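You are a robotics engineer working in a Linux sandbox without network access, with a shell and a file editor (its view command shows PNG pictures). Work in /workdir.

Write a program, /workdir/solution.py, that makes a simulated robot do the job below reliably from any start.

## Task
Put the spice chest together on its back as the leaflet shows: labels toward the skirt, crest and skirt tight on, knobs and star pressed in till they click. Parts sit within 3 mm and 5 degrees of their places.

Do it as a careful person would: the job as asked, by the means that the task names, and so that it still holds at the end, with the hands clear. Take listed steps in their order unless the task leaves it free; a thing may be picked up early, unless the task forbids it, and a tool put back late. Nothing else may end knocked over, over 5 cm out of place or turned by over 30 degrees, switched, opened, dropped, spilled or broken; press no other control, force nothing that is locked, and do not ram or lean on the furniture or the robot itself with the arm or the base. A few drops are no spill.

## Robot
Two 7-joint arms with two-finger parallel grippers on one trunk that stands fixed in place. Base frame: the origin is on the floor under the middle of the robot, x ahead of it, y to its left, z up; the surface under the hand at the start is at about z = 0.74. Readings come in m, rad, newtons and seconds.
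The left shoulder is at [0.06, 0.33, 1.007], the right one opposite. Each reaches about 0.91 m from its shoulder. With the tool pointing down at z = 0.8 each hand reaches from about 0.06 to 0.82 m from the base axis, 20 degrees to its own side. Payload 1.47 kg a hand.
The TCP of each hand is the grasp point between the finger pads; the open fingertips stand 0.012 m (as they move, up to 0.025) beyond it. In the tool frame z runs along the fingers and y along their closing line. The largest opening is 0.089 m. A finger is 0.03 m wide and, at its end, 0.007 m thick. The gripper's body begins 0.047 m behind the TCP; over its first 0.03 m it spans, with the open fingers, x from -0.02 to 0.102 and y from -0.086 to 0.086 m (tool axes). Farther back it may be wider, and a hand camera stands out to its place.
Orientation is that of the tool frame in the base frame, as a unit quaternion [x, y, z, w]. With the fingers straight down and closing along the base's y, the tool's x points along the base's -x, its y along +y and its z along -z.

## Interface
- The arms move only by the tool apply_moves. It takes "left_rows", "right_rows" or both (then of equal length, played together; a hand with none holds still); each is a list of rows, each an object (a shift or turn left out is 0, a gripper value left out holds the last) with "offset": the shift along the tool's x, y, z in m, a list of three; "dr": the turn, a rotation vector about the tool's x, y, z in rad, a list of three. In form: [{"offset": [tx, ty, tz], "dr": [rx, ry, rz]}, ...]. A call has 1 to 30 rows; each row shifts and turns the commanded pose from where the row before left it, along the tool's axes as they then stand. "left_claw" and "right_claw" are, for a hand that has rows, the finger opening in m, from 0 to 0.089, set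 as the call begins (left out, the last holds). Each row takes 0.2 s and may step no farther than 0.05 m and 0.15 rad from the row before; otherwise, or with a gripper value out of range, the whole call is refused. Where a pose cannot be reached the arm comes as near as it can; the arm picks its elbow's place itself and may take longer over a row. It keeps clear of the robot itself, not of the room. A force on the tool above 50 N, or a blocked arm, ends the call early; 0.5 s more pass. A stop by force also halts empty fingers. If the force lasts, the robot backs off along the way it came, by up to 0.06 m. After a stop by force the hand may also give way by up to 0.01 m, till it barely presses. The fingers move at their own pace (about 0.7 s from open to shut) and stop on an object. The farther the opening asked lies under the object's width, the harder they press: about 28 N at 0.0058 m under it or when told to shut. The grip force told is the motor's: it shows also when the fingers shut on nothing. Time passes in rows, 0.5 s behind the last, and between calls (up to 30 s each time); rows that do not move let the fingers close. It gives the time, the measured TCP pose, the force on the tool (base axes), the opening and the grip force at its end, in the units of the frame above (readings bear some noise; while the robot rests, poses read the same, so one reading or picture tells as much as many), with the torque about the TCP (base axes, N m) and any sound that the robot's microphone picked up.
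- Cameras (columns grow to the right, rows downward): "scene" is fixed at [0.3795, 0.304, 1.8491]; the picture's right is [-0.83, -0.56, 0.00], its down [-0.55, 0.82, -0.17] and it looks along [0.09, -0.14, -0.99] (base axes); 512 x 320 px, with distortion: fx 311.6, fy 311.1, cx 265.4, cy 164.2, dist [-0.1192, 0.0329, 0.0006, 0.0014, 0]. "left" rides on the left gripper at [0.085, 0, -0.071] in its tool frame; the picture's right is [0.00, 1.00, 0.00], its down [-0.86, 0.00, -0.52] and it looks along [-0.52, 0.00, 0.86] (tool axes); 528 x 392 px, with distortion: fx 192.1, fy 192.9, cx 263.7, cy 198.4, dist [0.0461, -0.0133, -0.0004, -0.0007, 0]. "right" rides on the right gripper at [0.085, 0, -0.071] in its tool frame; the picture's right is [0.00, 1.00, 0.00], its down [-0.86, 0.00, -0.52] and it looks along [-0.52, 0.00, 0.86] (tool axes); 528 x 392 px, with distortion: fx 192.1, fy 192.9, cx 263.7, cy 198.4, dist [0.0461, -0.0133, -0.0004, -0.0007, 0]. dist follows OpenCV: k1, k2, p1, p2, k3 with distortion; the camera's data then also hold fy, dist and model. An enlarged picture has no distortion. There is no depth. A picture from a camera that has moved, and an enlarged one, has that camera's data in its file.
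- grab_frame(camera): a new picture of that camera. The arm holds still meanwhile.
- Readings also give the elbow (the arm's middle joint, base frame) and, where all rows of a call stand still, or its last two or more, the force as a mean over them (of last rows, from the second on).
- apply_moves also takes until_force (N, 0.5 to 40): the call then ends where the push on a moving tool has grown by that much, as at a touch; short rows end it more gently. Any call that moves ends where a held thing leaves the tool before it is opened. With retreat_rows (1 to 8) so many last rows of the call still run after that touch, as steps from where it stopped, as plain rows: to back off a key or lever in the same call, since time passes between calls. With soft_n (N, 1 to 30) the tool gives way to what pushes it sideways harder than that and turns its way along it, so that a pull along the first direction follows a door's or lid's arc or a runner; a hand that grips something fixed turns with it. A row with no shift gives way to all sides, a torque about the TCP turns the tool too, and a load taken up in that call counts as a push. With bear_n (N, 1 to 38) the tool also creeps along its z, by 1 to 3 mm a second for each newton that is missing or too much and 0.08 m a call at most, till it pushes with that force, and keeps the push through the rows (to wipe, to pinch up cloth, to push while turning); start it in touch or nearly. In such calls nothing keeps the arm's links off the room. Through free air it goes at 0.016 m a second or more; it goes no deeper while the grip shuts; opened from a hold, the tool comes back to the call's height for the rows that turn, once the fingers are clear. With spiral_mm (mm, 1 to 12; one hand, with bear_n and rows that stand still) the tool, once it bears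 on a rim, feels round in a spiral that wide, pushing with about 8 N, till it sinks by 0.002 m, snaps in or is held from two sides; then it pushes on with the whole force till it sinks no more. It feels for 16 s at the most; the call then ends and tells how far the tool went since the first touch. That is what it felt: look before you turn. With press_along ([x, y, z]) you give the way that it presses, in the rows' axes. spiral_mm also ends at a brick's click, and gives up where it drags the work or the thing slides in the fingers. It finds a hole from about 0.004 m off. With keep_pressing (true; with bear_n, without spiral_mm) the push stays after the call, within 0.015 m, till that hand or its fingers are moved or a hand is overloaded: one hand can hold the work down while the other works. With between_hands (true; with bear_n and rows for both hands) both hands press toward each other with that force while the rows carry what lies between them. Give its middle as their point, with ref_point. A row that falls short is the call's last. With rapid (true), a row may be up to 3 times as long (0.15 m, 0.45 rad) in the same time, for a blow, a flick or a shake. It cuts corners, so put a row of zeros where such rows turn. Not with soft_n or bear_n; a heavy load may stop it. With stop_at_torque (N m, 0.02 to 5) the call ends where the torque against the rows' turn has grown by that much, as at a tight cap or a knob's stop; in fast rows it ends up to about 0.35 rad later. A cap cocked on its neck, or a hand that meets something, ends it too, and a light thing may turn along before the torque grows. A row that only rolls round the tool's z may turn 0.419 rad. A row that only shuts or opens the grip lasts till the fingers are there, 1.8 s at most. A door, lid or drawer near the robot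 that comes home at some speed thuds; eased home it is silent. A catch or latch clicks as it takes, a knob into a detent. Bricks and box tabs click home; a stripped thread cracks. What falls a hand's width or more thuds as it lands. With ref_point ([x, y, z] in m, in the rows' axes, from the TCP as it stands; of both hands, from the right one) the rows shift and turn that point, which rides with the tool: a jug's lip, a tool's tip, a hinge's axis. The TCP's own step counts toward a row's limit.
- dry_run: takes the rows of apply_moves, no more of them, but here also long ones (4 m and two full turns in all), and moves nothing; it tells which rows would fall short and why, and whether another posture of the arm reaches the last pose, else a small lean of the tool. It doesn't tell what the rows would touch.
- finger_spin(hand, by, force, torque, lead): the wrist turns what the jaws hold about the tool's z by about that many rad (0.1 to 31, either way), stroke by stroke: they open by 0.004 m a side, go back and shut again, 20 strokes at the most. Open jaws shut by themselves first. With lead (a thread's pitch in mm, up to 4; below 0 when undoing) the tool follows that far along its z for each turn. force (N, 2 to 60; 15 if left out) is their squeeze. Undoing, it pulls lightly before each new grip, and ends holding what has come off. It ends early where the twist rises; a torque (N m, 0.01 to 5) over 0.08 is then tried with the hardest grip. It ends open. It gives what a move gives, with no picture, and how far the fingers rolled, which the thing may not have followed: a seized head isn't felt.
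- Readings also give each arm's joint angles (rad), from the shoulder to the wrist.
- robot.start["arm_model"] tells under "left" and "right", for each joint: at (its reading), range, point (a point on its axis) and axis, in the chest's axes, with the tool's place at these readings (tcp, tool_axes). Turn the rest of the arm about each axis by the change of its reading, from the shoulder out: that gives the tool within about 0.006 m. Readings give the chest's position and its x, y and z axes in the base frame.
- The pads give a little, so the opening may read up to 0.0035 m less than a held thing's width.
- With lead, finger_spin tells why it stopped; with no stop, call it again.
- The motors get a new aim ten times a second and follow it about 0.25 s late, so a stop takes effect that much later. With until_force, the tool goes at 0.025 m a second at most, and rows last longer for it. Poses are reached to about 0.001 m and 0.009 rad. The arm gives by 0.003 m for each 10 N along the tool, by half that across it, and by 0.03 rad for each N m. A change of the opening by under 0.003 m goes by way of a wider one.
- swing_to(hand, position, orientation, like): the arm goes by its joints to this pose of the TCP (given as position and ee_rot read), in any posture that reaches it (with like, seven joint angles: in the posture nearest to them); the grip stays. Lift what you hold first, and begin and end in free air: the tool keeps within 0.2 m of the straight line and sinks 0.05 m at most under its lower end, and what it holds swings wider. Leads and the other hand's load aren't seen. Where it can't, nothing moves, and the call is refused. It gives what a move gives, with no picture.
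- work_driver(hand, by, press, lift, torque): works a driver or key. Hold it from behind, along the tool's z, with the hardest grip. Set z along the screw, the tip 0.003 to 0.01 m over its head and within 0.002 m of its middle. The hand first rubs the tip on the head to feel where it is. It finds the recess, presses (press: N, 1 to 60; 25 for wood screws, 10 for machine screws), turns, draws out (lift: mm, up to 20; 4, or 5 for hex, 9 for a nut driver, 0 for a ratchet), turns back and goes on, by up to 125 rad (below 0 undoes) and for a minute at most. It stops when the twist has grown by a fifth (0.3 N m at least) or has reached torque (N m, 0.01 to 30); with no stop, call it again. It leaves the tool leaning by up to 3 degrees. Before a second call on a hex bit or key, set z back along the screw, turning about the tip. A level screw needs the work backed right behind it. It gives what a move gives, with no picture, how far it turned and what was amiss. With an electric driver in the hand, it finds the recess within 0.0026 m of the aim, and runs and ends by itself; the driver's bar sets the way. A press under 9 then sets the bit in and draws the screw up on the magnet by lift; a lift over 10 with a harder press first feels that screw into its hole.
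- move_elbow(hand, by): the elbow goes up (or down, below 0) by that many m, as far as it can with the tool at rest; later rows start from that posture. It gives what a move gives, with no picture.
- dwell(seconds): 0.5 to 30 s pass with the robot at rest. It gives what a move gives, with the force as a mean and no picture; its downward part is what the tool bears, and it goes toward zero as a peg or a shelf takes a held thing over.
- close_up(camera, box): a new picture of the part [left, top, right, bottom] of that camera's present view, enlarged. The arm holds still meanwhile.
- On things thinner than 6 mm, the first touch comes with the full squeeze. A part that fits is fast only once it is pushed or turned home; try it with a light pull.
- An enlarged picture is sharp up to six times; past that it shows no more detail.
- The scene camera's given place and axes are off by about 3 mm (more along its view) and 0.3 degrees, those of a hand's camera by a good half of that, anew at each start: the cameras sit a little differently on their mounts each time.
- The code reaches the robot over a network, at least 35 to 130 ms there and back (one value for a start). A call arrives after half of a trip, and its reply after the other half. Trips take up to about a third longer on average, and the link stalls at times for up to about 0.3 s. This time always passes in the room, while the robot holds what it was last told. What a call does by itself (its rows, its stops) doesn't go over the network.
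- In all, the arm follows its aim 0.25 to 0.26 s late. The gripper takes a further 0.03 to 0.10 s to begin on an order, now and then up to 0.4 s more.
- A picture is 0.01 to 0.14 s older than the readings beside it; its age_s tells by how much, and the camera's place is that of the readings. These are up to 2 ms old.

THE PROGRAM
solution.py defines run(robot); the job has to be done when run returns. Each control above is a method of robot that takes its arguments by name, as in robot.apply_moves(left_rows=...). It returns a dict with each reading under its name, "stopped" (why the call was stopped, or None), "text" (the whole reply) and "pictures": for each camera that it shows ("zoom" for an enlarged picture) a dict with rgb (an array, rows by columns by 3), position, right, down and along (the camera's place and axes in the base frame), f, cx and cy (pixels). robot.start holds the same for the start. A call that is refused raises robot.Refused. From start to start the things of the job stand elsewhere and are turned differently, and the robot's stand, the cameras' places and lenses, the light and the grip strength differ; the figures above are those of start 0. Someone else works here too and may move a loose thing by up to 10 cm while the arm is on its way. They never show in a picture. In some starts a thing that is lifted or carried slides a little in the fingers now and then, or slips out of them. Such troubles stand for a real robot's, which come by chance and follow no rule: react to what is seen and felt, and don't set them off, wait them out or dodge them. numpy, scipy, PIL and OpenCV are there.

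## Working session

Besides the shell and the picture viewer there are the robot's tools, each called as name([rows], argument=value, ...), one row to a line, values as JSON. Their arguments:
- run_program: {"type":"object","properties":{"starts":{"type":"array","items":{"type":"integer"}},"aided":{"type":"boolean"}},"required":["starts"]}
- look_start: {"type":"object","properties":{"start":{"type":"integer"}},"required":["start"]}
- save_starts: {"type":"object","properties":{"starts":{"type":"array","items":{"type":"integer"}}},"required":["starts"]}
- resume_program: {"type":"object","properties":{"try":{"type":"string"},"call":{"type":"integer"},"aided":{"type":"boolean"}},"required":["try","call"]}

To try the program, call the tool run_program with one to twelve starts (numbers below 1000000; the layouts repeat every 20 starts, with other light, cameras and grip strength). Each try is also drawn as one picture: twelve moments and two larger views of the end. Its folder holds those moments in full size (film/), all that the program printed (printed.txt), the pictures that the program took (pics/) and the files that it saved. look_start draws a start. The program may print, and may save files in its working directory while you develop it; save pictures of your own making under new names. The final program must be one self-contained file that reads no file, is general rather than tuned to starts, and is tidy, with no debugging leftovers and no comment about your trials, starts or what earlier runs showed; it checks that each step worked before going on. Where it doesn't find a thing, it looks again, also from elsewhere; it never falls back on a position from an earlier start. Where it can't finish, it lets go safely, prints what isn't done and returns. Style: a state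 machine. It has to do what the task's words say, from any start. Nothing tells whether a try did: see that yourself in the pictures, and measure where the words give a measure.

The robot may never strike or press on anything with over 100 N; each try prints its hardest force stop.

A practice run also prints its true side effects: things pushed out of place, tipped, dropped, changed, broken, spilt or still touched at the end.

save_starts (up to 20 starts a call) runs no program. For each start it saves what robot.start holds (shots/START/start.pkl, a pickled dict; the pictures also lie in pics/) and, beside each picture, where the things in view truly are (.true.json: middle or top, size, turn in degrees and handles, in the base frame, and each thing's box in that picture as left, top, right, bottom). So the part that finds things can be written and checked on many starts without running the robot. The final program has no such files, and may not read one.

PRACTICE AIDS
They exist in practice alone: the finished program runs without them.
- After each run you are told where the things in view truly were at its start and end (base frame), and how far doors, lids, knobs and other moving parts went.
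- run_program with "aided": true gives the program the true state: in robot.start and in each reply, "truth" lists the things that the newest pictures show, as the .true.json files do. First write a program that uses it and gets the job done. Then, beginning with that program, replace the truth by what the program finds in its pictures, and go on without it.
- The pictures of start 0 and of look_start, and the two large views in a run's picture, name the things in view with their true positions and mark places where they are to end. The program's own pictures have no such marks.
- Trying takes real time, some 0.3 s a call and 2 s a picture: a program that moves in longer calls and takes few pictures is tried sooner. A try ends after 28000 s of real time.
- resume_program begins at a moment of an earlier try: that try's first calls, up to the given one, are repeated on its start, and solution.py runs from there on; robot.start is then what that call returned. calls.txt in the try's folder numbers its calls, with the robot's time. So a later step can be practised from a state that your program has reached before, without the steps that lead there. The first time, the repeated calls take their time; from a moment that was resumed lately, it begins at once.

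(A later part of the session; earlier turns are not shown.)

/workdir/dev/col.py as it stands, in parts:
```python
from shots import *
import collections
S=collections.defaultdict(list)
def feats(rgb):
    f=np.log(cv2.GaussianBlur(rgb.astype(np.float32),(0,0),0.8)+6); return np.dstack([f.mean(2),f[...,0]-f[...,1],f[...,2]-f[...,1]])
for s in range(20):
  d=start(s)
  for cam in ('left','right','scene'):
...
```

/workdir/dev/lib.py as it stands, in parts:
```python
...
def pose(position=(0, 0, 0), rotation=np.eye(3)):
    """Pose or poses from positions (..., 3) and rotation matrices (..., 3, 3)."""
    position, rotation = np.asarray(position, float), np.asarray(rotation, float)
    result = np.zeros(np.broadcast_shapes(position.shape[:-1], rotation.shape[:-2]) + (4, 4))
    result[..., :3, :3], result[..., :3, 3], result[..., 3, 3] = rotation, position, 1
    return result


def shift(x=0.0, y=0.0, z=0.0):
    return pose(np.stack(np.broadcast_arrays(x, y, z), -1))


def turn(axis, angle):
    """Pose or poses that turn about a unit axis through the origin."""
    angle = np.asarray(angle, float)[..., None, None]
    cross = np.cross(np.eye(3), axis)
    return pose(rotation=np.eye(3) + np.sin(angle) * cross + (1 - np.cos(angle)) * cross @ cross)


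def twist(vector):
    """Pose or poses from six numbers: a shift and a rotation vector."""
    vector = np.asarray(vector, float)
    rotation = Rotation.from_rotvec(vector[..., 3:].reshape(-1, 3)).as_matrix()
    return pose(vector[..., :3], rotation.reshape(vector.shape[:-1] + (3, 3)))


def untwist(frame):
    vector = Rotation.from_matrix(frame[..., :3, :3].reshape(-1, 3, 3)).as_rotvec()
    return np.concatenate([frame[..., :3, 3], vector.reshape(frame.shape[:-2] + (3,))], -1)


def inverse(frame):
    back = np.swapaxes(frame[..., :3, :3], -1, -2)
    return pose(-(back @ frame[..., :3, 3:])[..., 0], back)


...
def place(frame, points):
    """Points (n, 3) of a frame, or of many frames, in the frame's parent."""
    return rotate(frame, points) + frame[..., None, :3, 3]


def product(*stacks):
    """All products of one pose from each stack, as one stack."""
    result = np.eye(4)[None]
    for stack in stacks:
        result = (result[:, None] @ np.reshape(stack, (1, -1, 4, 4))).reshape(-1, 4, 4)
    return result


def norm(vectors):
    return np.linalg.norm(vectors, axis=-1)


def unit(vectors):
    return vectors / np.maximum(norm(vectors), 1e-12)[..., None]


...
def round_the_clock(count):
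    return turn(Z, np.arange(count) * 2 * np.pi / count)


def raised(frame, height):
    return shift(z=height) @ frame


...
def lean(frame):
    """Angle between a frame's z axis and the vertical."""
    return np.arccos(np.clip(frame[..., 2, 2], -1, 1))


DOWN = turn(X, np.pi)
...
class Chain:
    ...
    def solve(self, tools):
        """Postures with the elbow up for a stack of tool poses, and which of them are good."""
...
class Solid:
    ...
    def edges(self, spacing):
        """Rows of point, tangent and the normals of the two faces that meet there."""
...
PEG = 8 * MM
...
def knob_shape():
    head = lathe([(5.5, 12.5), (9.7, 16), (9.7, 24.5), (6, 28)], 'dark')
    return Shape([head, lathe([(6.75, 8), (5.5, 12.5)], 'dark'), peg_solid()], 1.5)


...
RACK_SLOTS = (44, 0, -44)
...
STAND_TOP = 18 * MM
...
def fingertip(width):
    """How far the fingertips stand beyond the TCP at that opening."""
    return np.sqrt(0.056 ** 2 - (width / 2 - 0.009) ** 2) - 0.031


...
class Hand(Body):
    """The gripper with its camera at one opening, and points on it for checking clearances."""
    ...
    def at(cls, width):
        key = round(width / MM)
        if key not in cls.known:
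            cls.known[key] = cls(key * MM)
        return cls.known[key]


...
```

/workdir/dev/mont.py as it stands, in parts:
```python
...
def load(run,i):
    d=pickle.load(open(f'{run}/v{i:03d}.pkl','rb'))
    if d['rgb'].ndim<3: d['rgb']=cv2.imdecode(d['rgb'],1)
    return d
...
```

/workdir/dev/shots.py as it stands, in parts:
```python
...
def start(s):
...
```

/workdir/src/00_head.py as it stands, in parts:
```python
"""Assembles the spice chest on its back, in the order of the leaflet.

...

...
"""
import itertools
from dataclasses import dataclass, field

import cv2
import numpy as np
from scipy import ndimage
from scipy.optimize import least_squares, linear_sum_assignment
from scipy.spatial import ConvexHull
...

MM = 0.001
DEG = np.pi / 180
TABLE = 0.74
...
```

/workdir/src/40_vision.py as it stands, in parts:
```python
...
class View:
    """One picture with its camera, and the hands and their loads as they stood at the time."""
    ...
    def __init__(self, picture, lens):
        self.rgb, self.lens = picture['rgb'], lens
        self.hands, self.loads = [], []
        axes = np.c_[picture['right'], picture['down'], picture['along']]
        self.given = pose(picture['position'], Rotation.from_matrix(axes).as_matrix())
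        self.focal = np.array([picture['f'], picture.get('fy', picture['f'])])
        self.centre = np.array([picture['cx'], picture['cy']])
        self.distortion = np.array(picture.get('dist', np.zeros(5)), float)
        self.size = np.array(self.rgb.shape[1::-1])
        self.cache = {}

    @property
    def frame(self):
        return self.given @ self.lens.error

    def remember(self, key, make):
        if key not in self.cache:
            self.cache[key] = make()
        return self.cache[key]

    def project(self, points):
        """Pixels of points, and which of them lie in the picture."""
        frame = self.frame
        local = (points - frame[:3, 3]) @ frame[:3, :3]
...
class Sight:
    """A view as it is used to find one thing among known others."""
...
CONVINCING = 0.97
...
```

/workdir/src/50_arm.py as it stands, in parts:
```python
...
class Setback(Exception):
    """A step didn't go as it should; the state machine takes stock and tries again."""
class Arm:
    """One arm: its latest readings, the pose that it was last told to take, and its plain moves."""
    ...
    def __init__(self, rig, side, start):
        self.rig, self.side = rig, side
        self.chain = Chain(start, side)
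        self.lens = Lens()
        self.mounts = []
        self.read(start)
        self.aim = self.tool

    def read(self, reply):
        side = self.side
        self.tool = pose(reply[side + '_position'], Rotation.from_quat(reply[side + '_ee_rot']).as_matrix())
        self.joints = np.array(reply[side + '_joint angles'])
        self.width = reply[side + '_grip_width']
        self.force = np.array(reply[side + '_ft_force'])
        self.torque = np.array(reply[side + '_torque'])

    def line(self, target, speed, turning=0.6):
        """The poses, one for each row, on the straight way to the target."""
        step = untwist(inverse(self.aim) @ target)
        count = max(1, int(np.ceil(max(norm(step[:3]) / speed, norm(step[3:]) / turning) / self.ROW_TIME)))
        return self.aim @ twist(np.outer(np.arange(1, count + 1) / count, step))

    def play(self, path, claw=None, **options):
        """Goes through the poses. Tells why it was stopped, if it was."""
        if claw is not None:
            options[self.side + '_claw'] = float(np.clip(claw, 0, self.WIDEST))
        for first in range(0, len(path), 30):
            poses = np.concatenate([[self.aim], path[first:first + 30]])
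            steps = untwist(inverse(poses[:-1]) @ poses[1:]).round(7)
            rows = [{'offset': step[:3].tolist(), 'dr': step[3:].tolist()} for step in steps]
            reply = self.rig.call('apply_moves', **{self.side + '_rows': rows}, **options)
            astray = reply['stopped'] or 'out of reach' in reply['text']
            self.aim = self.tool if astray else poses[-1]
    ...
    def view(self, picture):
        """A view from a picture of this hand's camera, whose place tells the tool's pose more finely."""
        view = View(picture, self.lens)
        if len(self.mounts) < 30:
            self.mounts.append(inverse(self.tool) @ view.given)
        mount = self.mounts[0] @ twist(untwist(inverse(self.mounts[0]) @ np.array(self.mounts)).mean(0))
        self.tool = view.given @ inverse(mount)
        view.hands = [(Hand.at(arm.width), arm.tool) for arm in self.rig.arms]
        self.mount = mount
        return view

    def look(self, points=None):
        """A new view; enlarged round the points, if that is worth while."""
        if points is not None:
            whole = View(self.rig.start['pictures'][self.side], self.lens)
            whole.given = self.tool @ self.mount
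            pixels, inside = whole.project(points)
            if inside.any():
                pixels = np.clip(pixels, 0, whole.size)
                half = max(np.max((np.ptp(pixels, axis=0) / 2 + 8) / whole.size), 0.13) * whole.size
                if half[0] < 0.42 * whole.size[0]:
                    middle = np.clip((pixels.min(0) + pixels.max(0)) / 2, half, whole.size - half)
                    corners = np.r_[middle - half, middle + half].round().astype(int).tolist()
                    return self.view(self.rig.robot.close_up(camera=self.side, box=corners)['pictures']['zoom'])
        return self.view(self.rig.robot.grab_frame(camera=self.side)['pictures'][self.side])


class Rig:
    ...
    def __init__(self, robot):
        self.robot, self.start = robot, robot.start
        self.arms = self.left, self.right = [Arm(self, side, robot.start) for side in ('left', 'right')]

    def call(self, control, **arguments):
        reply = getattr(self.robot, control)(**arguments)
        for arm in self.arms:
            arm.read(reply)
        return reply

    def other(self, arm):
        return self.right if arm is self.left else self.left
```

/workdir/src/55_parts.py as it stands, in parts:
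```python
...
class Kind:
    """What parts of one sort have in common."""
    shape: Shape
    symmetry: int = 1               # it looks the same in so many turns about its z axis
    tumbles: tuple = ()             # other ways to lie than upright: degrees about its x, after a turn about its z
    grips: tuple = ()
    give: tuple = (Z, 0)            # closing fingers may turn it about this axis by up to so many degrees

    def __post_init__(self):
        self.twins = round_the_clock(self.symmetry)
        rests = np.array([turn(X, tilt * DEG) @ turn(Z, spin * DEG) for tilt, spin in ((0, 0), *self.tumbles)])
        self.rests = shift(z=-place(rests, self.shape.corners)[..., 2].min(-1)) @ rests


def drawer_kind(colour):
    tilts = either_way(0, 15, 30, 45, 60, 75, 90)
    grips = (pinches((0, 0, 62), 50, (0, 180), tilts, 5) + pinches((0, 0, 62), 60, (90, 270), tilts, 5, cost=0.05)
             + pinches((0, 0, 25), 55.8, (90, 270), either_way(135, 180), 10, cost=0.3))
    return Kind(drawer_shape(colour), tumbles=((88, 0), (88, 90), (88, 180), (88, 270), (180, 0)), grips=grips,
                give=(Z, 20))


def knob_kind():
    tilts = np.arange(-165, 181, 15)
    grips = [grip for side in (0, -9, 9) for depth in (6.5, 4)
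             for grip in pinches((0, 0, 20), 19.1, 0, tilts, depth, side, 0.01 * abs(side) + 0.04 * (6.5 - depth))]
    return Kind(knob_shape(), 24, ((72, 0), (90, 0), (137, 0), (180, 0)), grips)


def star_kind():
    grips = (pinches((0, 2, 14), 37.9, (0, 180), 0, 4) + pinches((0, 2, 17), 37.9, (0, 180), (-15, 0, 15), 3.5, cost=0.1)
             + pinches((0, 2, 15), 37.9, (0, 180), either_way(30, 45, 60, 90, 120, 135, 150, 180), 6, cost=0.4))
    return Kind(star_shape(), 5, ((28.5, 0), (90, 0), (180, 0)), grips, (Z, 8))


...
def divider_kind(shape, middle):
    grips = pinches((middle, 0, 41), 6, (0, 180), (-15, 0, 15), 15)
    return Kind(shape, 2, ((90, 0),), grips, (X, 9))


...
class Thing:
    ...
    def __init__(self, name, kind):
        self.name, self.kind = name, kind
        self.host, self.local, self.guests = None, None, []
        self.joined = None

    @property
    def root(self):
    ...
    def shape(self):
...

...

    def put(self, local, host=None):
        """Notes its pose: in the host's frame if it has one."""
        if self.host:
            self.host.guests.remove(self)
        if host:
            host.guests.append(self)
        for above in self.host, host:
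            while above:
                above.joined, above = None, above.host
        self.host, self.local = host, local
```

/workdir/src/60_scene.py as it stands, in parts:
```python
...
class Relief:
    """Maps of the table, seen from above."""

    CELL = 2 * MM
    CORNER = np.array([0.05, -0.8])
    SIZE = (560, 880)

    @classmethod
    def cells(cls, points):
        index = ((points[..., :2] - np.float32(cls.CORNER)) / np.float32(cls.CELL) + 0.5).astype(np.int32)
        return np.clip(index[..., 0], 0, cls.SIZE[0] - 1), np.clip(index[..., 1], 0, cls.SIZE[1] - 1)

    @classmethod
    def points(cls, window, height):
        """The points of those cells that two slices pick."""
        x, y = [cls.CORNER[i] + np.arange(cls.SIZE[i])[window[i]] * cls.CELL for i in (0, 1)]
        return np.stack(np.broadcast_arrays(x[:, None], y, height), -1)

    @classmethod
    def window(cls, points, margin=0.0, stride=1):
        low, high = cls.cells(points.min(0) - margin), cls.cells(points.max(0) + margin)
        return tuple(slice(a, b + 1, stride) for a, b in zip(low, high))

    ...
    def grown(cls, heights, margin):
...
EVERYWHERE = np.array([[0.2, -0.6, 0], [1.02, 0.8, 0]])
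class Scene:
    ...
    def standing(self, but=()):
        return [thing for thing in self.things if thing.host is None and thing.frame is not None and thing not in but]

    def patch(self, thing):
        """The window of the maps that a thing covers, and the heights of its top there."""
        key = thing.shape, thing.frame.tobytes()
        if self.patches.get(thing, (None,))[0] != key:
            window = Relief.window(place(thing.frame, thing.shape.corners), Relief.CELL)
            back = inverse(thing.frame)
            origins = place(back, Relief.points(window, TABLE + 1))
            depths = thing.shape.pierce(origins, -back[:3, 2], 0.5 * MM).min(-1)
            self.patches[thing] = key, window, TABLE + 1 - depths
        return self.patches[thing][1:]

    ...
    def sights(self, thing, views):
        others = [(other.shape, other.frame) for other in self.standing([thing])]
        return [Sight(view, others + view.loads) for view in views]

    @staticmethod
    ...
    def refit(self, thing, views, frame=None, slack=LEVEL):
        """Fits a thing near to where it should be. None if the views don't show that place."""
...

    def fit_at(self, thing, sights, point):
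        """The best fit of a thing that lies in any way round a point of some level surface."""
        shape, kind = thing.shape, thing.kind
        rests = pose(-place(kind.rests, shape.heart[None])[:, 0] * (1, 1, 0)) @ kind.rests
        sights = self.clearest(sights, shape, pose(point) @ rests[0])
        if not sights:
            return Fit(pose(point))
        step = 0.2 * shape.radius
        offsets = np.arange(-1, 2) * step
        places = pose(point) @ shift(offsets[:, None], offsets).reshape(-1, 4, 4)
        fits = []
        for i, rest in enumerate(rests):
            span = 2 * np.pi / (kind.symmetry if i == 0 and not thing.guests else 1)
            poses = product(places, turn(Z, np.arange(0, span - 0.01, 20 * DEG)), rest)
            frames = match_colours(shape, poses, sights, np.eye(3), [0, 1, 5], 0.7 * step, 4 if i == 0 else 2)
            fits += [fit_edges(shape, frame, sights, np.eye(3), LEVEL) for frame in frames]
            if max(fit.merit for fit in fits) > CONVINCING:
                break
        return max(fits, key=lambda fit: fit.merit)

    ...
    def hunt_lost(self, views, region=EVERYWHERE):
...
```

```bash
cd /workdir; python - <<'E'
p='/workdir/src/55_parts.py'; s=open(p).read()
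s=s.replace('''    give: tuple = (Z, 0)            # closing fingers may turn it about this axis by up to so many degrees
''','''    give: tuple = (Z, 0)            # closing fingers may turn it about this axis by up to so many degrees
    steady: tuple = (0,)            # the ways to lie in which it may be put down on the table
''')
s=s.replace("Kind(knob_shape(), 24, ((72, 0), (90, 0), (137, 0), (180, 0)), grips)","Kind(knob_shape(), 12, ((72, 0), (90, 0), (137, 0), (180, 0)), grips, steady=(1,))")
s=s.replace("grips, (Z, 8))","grips, (Z, 8), (1, 2))").replace("grips, (X, 9))","grips, (X, 9), ())").replace("give=(Z, 20))","give=(Z, 20), steady=(0, 1, 2))")
s=s.replace('''    def put(self, local, host=None):''','''    @property
    def corners(self):
        return place(self.frame, self.shape.corners)

    def put(self, local, host=None):''')
open(p,'w').write(s)
p='/workdir/src/60_scene.py'; s=open(p).read()
s=s.replace('''    @classmethod
    def inside(cls, mask):''','''    @classmethod
    def depth(cls, heights, points):
        """How far the deepest of each set of points lies under the heights."""
        return (heights[cls.cells(points)] - points[..., 2]).max(-1)

    @classmethod
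    def inside(cls, mask):''').replace("place(thing.frame, thing.shape.corners)","thing.corners")
s+='''
    def confirm(self, thing, views):
        """Tells whether the views show a thing about where it should be, and if so notes its exact pose."""
        fit = self.refit(thing, views)
        if fit and fit.good:
            thing.put(self.refit(thing, views, fit.frame).frame)
        return bool(fit and fit.good)

    def identify(self, thing, views):
        """Like confirm, but also tries the other ways in which a small thing may lie there."""
        fits = [self.refit(thing, views)]
        if fits[0] is None:
            return False
        fits[0].outline += 0.02
        if len(thing.kind.rests) > 1 and not thing.guests:
            heart = place(thing.frame, thing.shape.heart[None])[0]
            floor = max(thing.corners[:, 2].min(), TABLE)
            fits.append(self.fit_at(thing, self.sights(thing, views), np.r_[heart[:2], floor], enough=np.inf))
        best = max(fits, key=lambda fit: fit.merit)
        if best.good:
            thing.put(best.frame)
        return best.good

    def review(self, views, region=EVERYWHERE):
        """Checks all things in a region against new views, and looks for those that aren't where they were."""
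        for thing in self.standing():
            if np.all((region[0, :2] < thing.middle[:2]) & (thing.middle[:2] < region[1, :2])):
                fit = self.refit(thing, views)
                if fit:
                    thing.put(fit.frame if fit.good else None)
        self.hunt_lost(views, region)
'''
s=s.replace("def fit_at(self, thing, sights, point):","def fit_at(self, thing, sights, point, enough=CONVINCING):").replace("for fit in fits) > CONVINCING:","for fit in fits) > enough:")
open(p,'w').write(s)
E
cat > src/65_planner.py <<'E'


# ---------------------------------------------------------------------------------------------
# Planning: which arm takes a part in which grip, and where it puts it down on the way
# ---------------------------------------------------------------------------------------------

GRIP_ROOM, TIGHT_ROOM = 15 * MM, 7 * MM     # how much wider than a part the fingers open
NO_WAY = 20.0                               # costs are counted in moves of a part; this many mean never
BOARD_GAPS = np.array([40, 43, 46, 50]) * MM


@dataclass(eq=False)
class Spot:
    """A pose for a part, in its host's frame if it has one."""
    local: np.ndarray
    host: Thing = None
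    depth: float = 0.0          # how deep the part goes into the host
    drop: float = 0.0           # how far above this pose it may be let go
    cost: float = 0.0
    room: float = TIGHT_ROOM

    @property
    def frame(self):
        return self.host.frame @ self.local if self.host else self.local


@dataclass
class Stance:
    """How an arm stands to take a part from a spot, or to leave it there."""
    arm: Arm
    grip: Grip
    spot: Spot
    twin: np.ndarray
    lift: float                 # how far above the spot the fingers have to stop
    cost: float

    @property
    def tool(self):
        return self.spot.frame @ self.twin @ self.grip.tool

    @property
    def opening(self):
        return min(self.grip.width + self.spot.room, Arm.WIDEST)


class Surroundings:
    """What a hand has to keep clear of, and what a pose of the tool costs there."""

    def __init__(self, scene, but=()):
        heights = scene.heights(but)
        self.close, self.near = Relief.grown(heights, 2 * MM), Relief.grown(heights, 6 * MM)
        self.unknown = scene.unknown

    @staticmethod
    def strain(arm, tools):
        """Costs of tool poses for an arm, going by the poses alone."""
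        slant, stretch = lean(tools @ DOWN), arm.chain.stretch(tools)
        aside = np.sum((tools[..., :3, 0] - arm.aim[:3, 0]) ** 2, -1) + norm(tools[..., :3, 3] - arm.aim[:3, 3])
        cost = (0.45 * slant ** 2 + 8 * np.maximum(stretch - 0.94, 0) + 0.3 * np.maximum(-tools[..., 2, 0], 0)
                + 0.02 * aside)
        return np.where((slant < 78 * DEG) & (stretch < 1.03) & (np.abs(tools[..., 2, 1]) < 0.25), cost, np.inf)

    def clearance(self, tools, width, opening):
        """How far the hand has to be lifted from each pose to be clear, and the cost of cramped ones."""
        hand = Hand.at(opening)
        fingers = place(tools, hand.finger_points + (fingertip(width) - fingertip(opening)) * Z)
        palm = place(tools, hand.palm_points)
        lift = np.maximum(Relief.depth(self.close, fingers) + 1 * MM, Relief.depth(self.near, palm) + 4 * MM)
        cramped = Relief.depth(self.near, fingers) > np.maximum(lift, 0) + 2 * MM
        trespass = np.maximum(Relief.depth(self.unknown, fingers), Relief.depth(self.unknown, palm) + 10 * MM)
        return np.maximum(lift, 0), 0.12 * cramped + 30 * np.maximum(trespass, 0)

    def best_way(self, arms, ways, width=0.0):
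        """Of some ways for the tool (rows of poses), the clear one that suits an arm best, with that arm."""
        lift, cramped = self.clearance(ways, width, width)
        costs = np.array([np.where(lift > 0, np.inf, self.strain(arm, ways) + cramped).mean(-1) for arm in arms])
        for arm, row in zip(arms, costs):
            tried = np.argsort(row)[:30]
            good = arm.chain.solve(ways[tried].reshape(-1, 4, 4))[1].reshape(len(tried), -1).all(-1)
            row[np.setdiff1d(np.arange(len(row)), tried[good])] = np.inf
        if np.isinf(costs.min()):
            raise Setback('no hand gets there')
        side, way = np.unravel_index(costs.argmin(), costs.shape)
        return arms[side], ways[way]


class Routes:
    """All ways to bring a part from its starts, or from the hand that holds it, over stops to its goals.

    Costs have the axes spot, twin, grip and arm. They begin as rough ones; clearance and reach are only
    worked out round the cheapest route, again and again, till that route is sound.
    """

    def __init__(self, part, arms, surroundings, starts, stops, goals, shunned):
        self.part, self.arms, self.surroundings = part, arms, surroundings
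        self.spots = [*starts, *stops, *goals]
        self.is_start, self.is_stop, self.is_goal = np.repeat(np.eye(3, dtype=bool), [len(starts), len(stops), len(goals)], 1)
        self.holder = next((arm for arm in arms if arm.load is part), None)
        self.grips = [*part.kind.grips] + ([self.holder.hold] if self.holder else [])
        frames = np.array([spot.frame for spot in self.spots])
        self.tools = frames[:, None, None] @ (part.kind.twins[:, None] @ np.array([grip.tool for grip in self.grips]))
        costs = np.stack([surroundings.strain(arm, self.tools) for arm in arms], -1)
        costs += np.array([[grip.cost + shunned.get((grip, arm), 0) for arm in arms] for grip in self.grips]) / 2
        self.take = np.where(self.is_goal[:, None, None, None], np.inf, costs)
        self.leave = np.where(self.is_start[:, None, None, None], np.inf, costs)
        self.take[:, :, len(part.kind.grips):] = np.inf
        self.lifts, self.checked = np.zeros(costs.shape), np.isinf(costs)

    def check(self, entry):
        """Works out the true costs of an entry, and of the most promising others at its spot."""
        index, spot = entry[0], self.spots[entry[0]]
        waiting = np.where(self.checked[index], np.inf, np.minimum(self.take[index], self.leave[index]))
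        waiting[:, entry[2], entry[3]] -= 2
        waiting[entry[1:]] = -NO_WAY
        chosen = np.argsort(waiting, None)[:min(120, np.isfinite(waiting).sum())]
        twin, grip, side = np.unravel_index(chosen, waiting.shape)
        tools, widths = self.tools[index, twin, grip], np.array([self.grips[i].width for i in grip])
        lift, cost = np.zeros((2, len(chosen)))
        for width in np.unique(widths):
            these = widths == width
            lift[these], cost[these] = self.surroundings.clearance(tools[these], width, min(width + spot.room, Arm.WIDEST))
        cost[lift > spot.drop] = np.inf
        for i, arm in enumerate(self.arms):
            these = (side == i) & np.isfinite(cost)
            if these.any():
                both = np.r_[tools[these], raised(tools[these], max(spot.depth + 0.01, 0.025))]
                cost[these] += np.where(arm.chain.solve(both)[1].reshape(2, -1).all(0), 0, np.inf)
        entries = index, twin, grip, side
        self.take[entries] += np.where(lift > 0, np.inf, cost)
        self.leave[entries] += cost + 10 * lift
        self.lifts[entries], self.checked[entries] = lift, True

    def trace(self, must_stop):
        """The cost of the cheapest route as things stand, and its entries: by turns to take and to leave."""
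        fees = np.array([spot.cost for spot in self.spots])[:, None, None]
        take, leave = self.take.min(1), self.leave.min(1) + fees
        onward = np.where(self.is_goal, 0, NO_WAY)
        for _ in range(4):
            departures = take + 1 + (leave + onward[:, None, None]).min(0)
            onward = np.minimum(onward, departures.min((1, 2)))
        arrivals = leave + onward[:, None, None]
        first = np.where(self.is_goal[:, None, None] & must_stop, np.inf, arrivals)
        entries = []
        if self.holder:
            grip, side = len(self.grips) - 1, self.arms.index(self.holder)
            cost = first[:, grip, side].min()
        else:
            options = np.where(self.is_start[:, None, None], take + fees + first.min(0), np.inf)
            (spot, grip, side), cost = np.unravel_index(options.argmin(), options.shape), options.min()
            entries.append((spot, self.take[spot, :, grip, side].argmin(), grip, side))
        for ends in [first] + [arrivals] * 4:
            spot = ends[:, grip, side].argmin()
            entries.append((spot, self.leave[spot, :, grip, side].argmin(), grip, side))
            if not 0 < onward[spot] < NO_WAY:
                break
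            grip, side = np.unravel_index(departures[spot].argmin(), departures[spot].shape)
            entries.append((spot, self.take[spot, :, grip, side].argmin(), grip, side))
        return cost, entries

    def next_stance(self, must_stop, limit):
        """The first stance of the cheapest sound route, if that costs less than the limit."""
        for _ in range(150):
            cost, entries = self.trace(must_stop)
            if not cost < limit:
                break
            doubtful = [entry for entry in entries if not self.checked[entry]]
            if not doubtful:
                spot, twin, grip, side = entries[0]
                return Stance(self.arms[side], self.grips[grip], self.spots[spot], self.part.kind.twins[twin],
                              self.lifts[entries[0]], cost)
            for entry in doubtful:
                self.check(entry)
        return None


class Planner:
    """Chooses where the case should lie, and how each part gets to its place."""

    def __init__(self, scene, arms):
        self.scene, self.arms = scene, arms
        self.reserved = []          # zones that are kept free: pairs of a pose and a box in it
        self.shunned = {}

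    def plan(self, part, goals, must_stop=False):
        """The next stance for a part on its way to one of the goals, or None if there is no way."""
        held = any(arm.load is part for arm in self.arms)
        surroundings = Surroundings(self.scene, [part])
        starts = [] if held else self.starts(part)
        for stops, limit in (list, 1.1), (lambda: self.stops(part), np.inf if held or must_stop else NO_WAY):
            routes = Routes(part, self.arms, surroundings, starts, stops(), goals, self.shunned)
            stance = routes.next_stance(must_stop, limit)
            if stance:
                return stance
        return None

    @staticmethod
    def starts(part):
        """The part's pose, and those that closing fingers can push it into."""
        axis, most = part.kind.give
        angles = np.array([-1, -2 / 3, -1 / 3, 1 / 3, 2 / 3, 1]) * most * DEG if most and lean(part.frame) < 0.2 else []
        return ([Spot(part.frame, room=GRIP_ROOM), Spot(part.frame, cost=0.2)]
                + [Spot(part.frame @ turn(axis, angle), room=GRIP_ROOM + 0.07 * abs(angle),
                        cost=0.2 + 0.6 * abs(angle) / (most * DEG)) for angle in angles])

    def stops(self, part):
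        """Spots where a part can wait: in the rack or the peg board, and on the free table."""
        scene, kind = self.scene, part.kind
        spots = []
        if part in scene.dividers:
            spots = [Spot(shift(0, slot * MM, 8 * MM), scene.rack, 14 * MM, room=GRIP_ROOM) for slot in RACK_SLOTS]
        if part in scene.pegs:
            spots = [Spot(shift(x * MM, y * MM, STAND_TOP - PEG) @ spin, scene.stand, PEG, 3 * MM, room=GRIP_ROOM)
                     for x, y in STAND_HOLES for spin in turn(Z, np.arange(0, 72, 24 if part is scene.star else 72) * DEG)]
        spots = [spot for spot in spots if spot.host.frame is not None
                 and all(norm(guest.local[:2, 3] - spot.local[:2, 3]) > 0.02 for guest in spot.host.guests)]

        free = scene.bare & (scene.heights([part]) <= TABLE)
        everywhere = Relief.points(np.s_[:, :], TABLE)
        for frame, box_ in self.reserved:
            free &= ~within(place(inverse(frame), everywhere), box_)
        room = Relief.inside(free)
        places, roomy = everywhere[::5, ::5].reshape(-1, 3), room[::5, ::5].ravel()
        farther = np.max([norm((places - arm.chain.shoulder)[:, :2]) for arm in self.arms], 0)
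        worth = np.minimum(roomy, part.shape.radius + 0.025) - 0.15 * np.maximum(farther - 0.6, 0)
        worth[roomy < min(part.shape.radius, 0.035)] = -np.inf
        for _ in range(12):
            if np.isinf(worth.max()) or not kind.steady:
                break
            middle = places[worth.argmax()]
            worth[norm(places - middle) < 0.06] = -np.inf
            rests = kind.rests[list(kind.steady if lean(part.frame) > 0.2 else kind.steady[:1])]
            rests = pose(-place(rests, part.shape.middle[None])[:, 0] * (1, 1, 0)) @ rests
            frames = product(pose(middle), round_the_clock(8), rests)
            margins = room[Relief.cells(place(frames, part.shape.edges[::3, 0]))].min(-1)
            spots += [Spot(frame, cost=0.3 * (lean(frame) > 0.2) + 15 * max(0.025 - margin, 0), room=GRIP_ROOM)
                      for frame, margin in zip(frames, margins) if margin > 7 * MM]
        return spots

    def zones(self, board=None):
        """Boxes in the case's frame (mm) that the case needs, or that a board and the hand that puts it on need."""
        if board is None:
            return [((-114, -77), (114, 77))]
        side = 1 if board is self.scene.crest else -1
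        end = 65 + (BOARD_GAPS[2] + board.shape.corners[:, 1].max()) / MM
        return [((-112, side * 65), (112, side * (end + 4))), ((-26, side * 65), (26, side * (end + 48)))]

    def blockers(self, site, zones, but=()):
        """For a pose of the case, or many: which loose parts reach into these zones."""
        scene, back = self.scene, inverse(site)
        loose = [thing for thing in scene.standing([scene.case, *scene.fixtures, *but])]
        outlines = [place(back, place(thing.frame, thing.shape.edges[::max(len(thing.shape.edges) // 30, 1), 0]))
                    for thing in loose]
        return {thing: np.any([within(outline, zone).any(-1) for zone in zones], 0)
                for thing, outline in zip(loose, outlines)}

    def sites(self):
        """Poses for the case with room for both boards, the cheapest first. Staying where it is costs least."""
        scene = self.scene
        grid = Relief.points(Relief.window(np.array([[0.3, -0.2], [0.8, 0.55]]), stride=8), TABLE).reshape(-1, 3)
        sites = np.r_[scene.case.frame @ scene.case.kind.twins, product(pose(grid), round_the_clock(24))]
        costs = np.where(np.arange(len(sites)) < 2, 0, 1.3)
        main = min(self.arms, key=lambda arm: norm(arm.chain.shoulder - (scene.rack.frame[:3, 3] if scene.rack.frame is not None else scene.case.middle)))
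        far = np.array([[-85, -40, 0], [85, -40, 0], [-85, 40, 0], [85, 40, 0], [0, 190, 0], [0, -168, 0]]) * MM
        spans = norm((place(sites, far) - main.chain.shoulder)[..., :2])
        costs += np.where((spans.max(-1) < 0.705) & (spans.min(-1) > 0.28), 6 * np.maximum(spans.max(-1) - 0.66, 0), np.inf)
        fixed = np.maximum(scene.heights(set(scene.things) - set(scene.fixtures)), scene.unknown - 10 * MM) > TABLE
        lanes = self.zones(scene.crest) + self.zones(scene.skirt)
        for zone, barred in zip(self.zones() + lanes, [fixed | ~scene.bare] + [fixed | ~scene.bare, fixed] * 2):
            (left, near), (right, end) = zone
            x, y = np.meshgrid(np.linspace(left, right, 12), np.linspace(near, end, 8))
            open_ = np.flatnonzero(np.isfinite(costs))
            points = place(sites[open_], np.stack([x, y, 0 * x], -1).reshape(-1, 3) * MM)
            costs[open_] += np.where(barred[Relief.cells(points)].any(-1), np.inf, 0)
        staying, sites, costs = np.flatnonzero(np.isfinite(costs)) < 2, sites[np.isfinite(costs)], costs[np.isfinite(costs)]
        under, beside = self.blockers(sites, self.zones()), self.blockers(sites, lanes)
        for thing in under:
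            handing_over = np.min([np.clip((norm((thing.middle - arm.chain.shoulder)[:2]) - 0.7) / 0.12, 0, 1)
                                   + np.clip((norm((sites[:, :3, 3] - arm.chain.shoulder)[:, :2]) - 0.64) / 0.14, 0, 1)
                                   for arm in self.arms], 0)
            in_lane = beside[thing] * (0.4 if thing in scene.boards else 1)
            costs += np.max([1.2 * under[thing] * ~staying, in_lane, 0.8 * np.minimum(handing_over, 1)], 0)
        order = np.argsort(costs)
        return sites[order], staying[order]


def within(points, zone):
    """Which points lie in a box that is given by two corners, in millimetres."""
    low, high = np.sort(zone, 0) * MM
    return ((low < points[..., :2]) & (points[..., :2] < high)).all(-1)
E
python - <<'E'
p='/workdir/src/50_arm.py'; s=open(p).read()
s=s.replace('''        self.mounts = []
        self.read(start)
        self.aim = self.tool
''','''        self.load = self.hold = None
        self.read(start)
        self.aim = self.tool
        self.mounts = [inverse(self.tool) @ View(start['pictures'][side], self.lens).given]
        self.mount = self.mounts[0]
''')
s=s.replace('''        self.torque = np.array(reply[side + '_torque'])
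''','''        self.torque = np.array(reply[side + '_torque'])
        self.carry_along()

    def carry_along(self):
        if self.load:
            self.load.put(self.tool @ inverse(self.hold.tool))

    def reachable(self, target):
        """The target, leaned outward and drawn in no more than the arm needs, and the posture for it."""
        outward = unit((target[:3, 3] - self.chain.shoulder) * (1, 1, 0))
        steps = np.arange(24)
        tried = (pose(target[:3, 3] - np.outer(np.maximum(steps - 9, 0) * 0.012, outward))
                 @ turn(np.cross(outward, Z), np.minimum(steps, 9) * 1.5 * DEG) @ pose(rotation=target[:3, :3]))
        joints, good = self.chain.solve(tried)
        if not good.any():
            return target, joints[0]
        return tried[good.argmax()], joints[good.argmax()]
''')
a=s.index("        if len(self.mounts) < 30:"); b=s.index("    def look(")
s=s[:a]+'''        if len(self.mounts) < 30:
            self.mounts.append(inverse(self.tool) @ view.given)
            self.mount = self.mounts[0] @ twist(untwist(inverse(self.mounts[0]) @ np.array(self.mounts)).mean(0))
        self.tool = view.given @ inverse(self.mount)
        self.carry_along()
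        view.hands = [(Hand.at(arm.width), arm.tool) for arm in self.rig.arms]
        view.loads = {arm.load: arm.load.frame for arm in self.rig.arms if arm.load}
        return view

'''+s[b:]
s=s.replace('''        self.robot, self.start = robot, robot.start
''','''        self.robot, self.start = robot, robot.start
        self.sounds = []
''').replace('''        for arm in self.arms:
            arm.read(reply)
''','''        for arm in self.arms:
            arm.read(reply)
        for line in reply['text'].splitlines():
            if line.startswith('heard'):
                self.sounds += re.findall(r'snap|click|pop', line)
''')
open(p,'w').write(s)
p='/workdir/src/40_vision.py'; s=open(p).read()
s=s.replace("self.hands, self.loads = [], []","self.hands, self.loads = [], {}")
open(p,'w').write(s)
p='/workdir/src/60_scene.py'; s=open(p).read()
s=s.replace('''        others = [(other.shape, other.frame) for other in self.standing([thing])]
        return [Sight(view, others + view.loads) for view in views]
''','''        others = {other: other.frame for other in self.standing()}
        return [Sight(view, [(other.shape, frame) for other, frame in {**others, **view.loads}.items() if other is not thing])
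                for view in views]
''')
s=s.replace('''        return [thing for thing in self.things if thing.host is None and thing.frame is not None and thing not in but]
''','''        """The things that stand by themselves at a known place."""
        return [thing for thing in self.things
                if thing.host is None and thing.frame is not None and not thing.held and thing not in but]
''')
open(p,'w').write(s)
p='/workdir/src/55_parts.py'; s=open(p).read()
s=s.replace("        self.joined = None\n\n","        self.held, self.joined = False, None\n\n",1)
open(p,'w').write(s)
p='/workdir/src/00_head.py'; s=open(p).read()
s=s.replace("import itertools\nfrom dataclasses import dataclass, field\n","import collections\nimport enum\nimport itertools\nimport re\nfrom dataclasses import dataclass, field\n").replace("least_squares, linear_sum_assignment","least_squares")
open(p,'w').write(s)
E
grep -h "heard" runs/*/log.txt | cut -c1-160 | head -5; grep -h "reply" runs/*/log.txt | sed 's/^\[[^]]*\]//' | cut -c1-110 | sed 's/[0-9.]\+/N/g' | sort | uniq -c | sort -rn | head
```

```text
[  93.1 c61]    reply apply_moves None ['heard: snap'] F [-2.0, -0.5, 4.5] T [0.04, 0.13, 0.02] w 0.04
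[ 104.8 c68]    reply apply_moves stopped in row 1 (left hand): the force on the tool changed by as much as was asked; the commanded pose now lies on the row's 
[ 183.4 c136]    reply apply_moves stopped in row 3 (left hand): the force on the tool changed by as much as was asked; the commanded pose now lies on the row's
     36     reply apply_moves stopped in row N (left hand): the force on the tool changed by as much as was asked; the
      4     reply apply_moves stopped in row N (left hand): it sank and bears again, or is held from two sides; the co
      1     reply apply_moves stopped in row N (left hand): the force on the tool passed its limit at N N (the readi
      1     reply apply_moves None ['the left tool went since the first touch: [N, N, -N]'] F [N, N,
      1     reply apply_moves None ['the left tool went since the first touch: [N, N, -N]'] F [-N, N
      1     reply apply_moves None ['the left tool went since the first touch: [N, -N, -N]'] F [N, N
      1     reply apply_moves None ['the left tool went since the first touch: [-N, N, -N]'] F [N, N
      1     reply apply_moves None ['the left tool went since the first touch: [-N, N, -N]'] F [N, -N
      1     reply apply_moves None ['the left tool went since the first touch: [-N, -N, -N]'] F [-N, 
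      1     reply apply_moves None ['stops so far: N, the hardest at N N'] F [N, -N, N] T [N, N, N] w N
```

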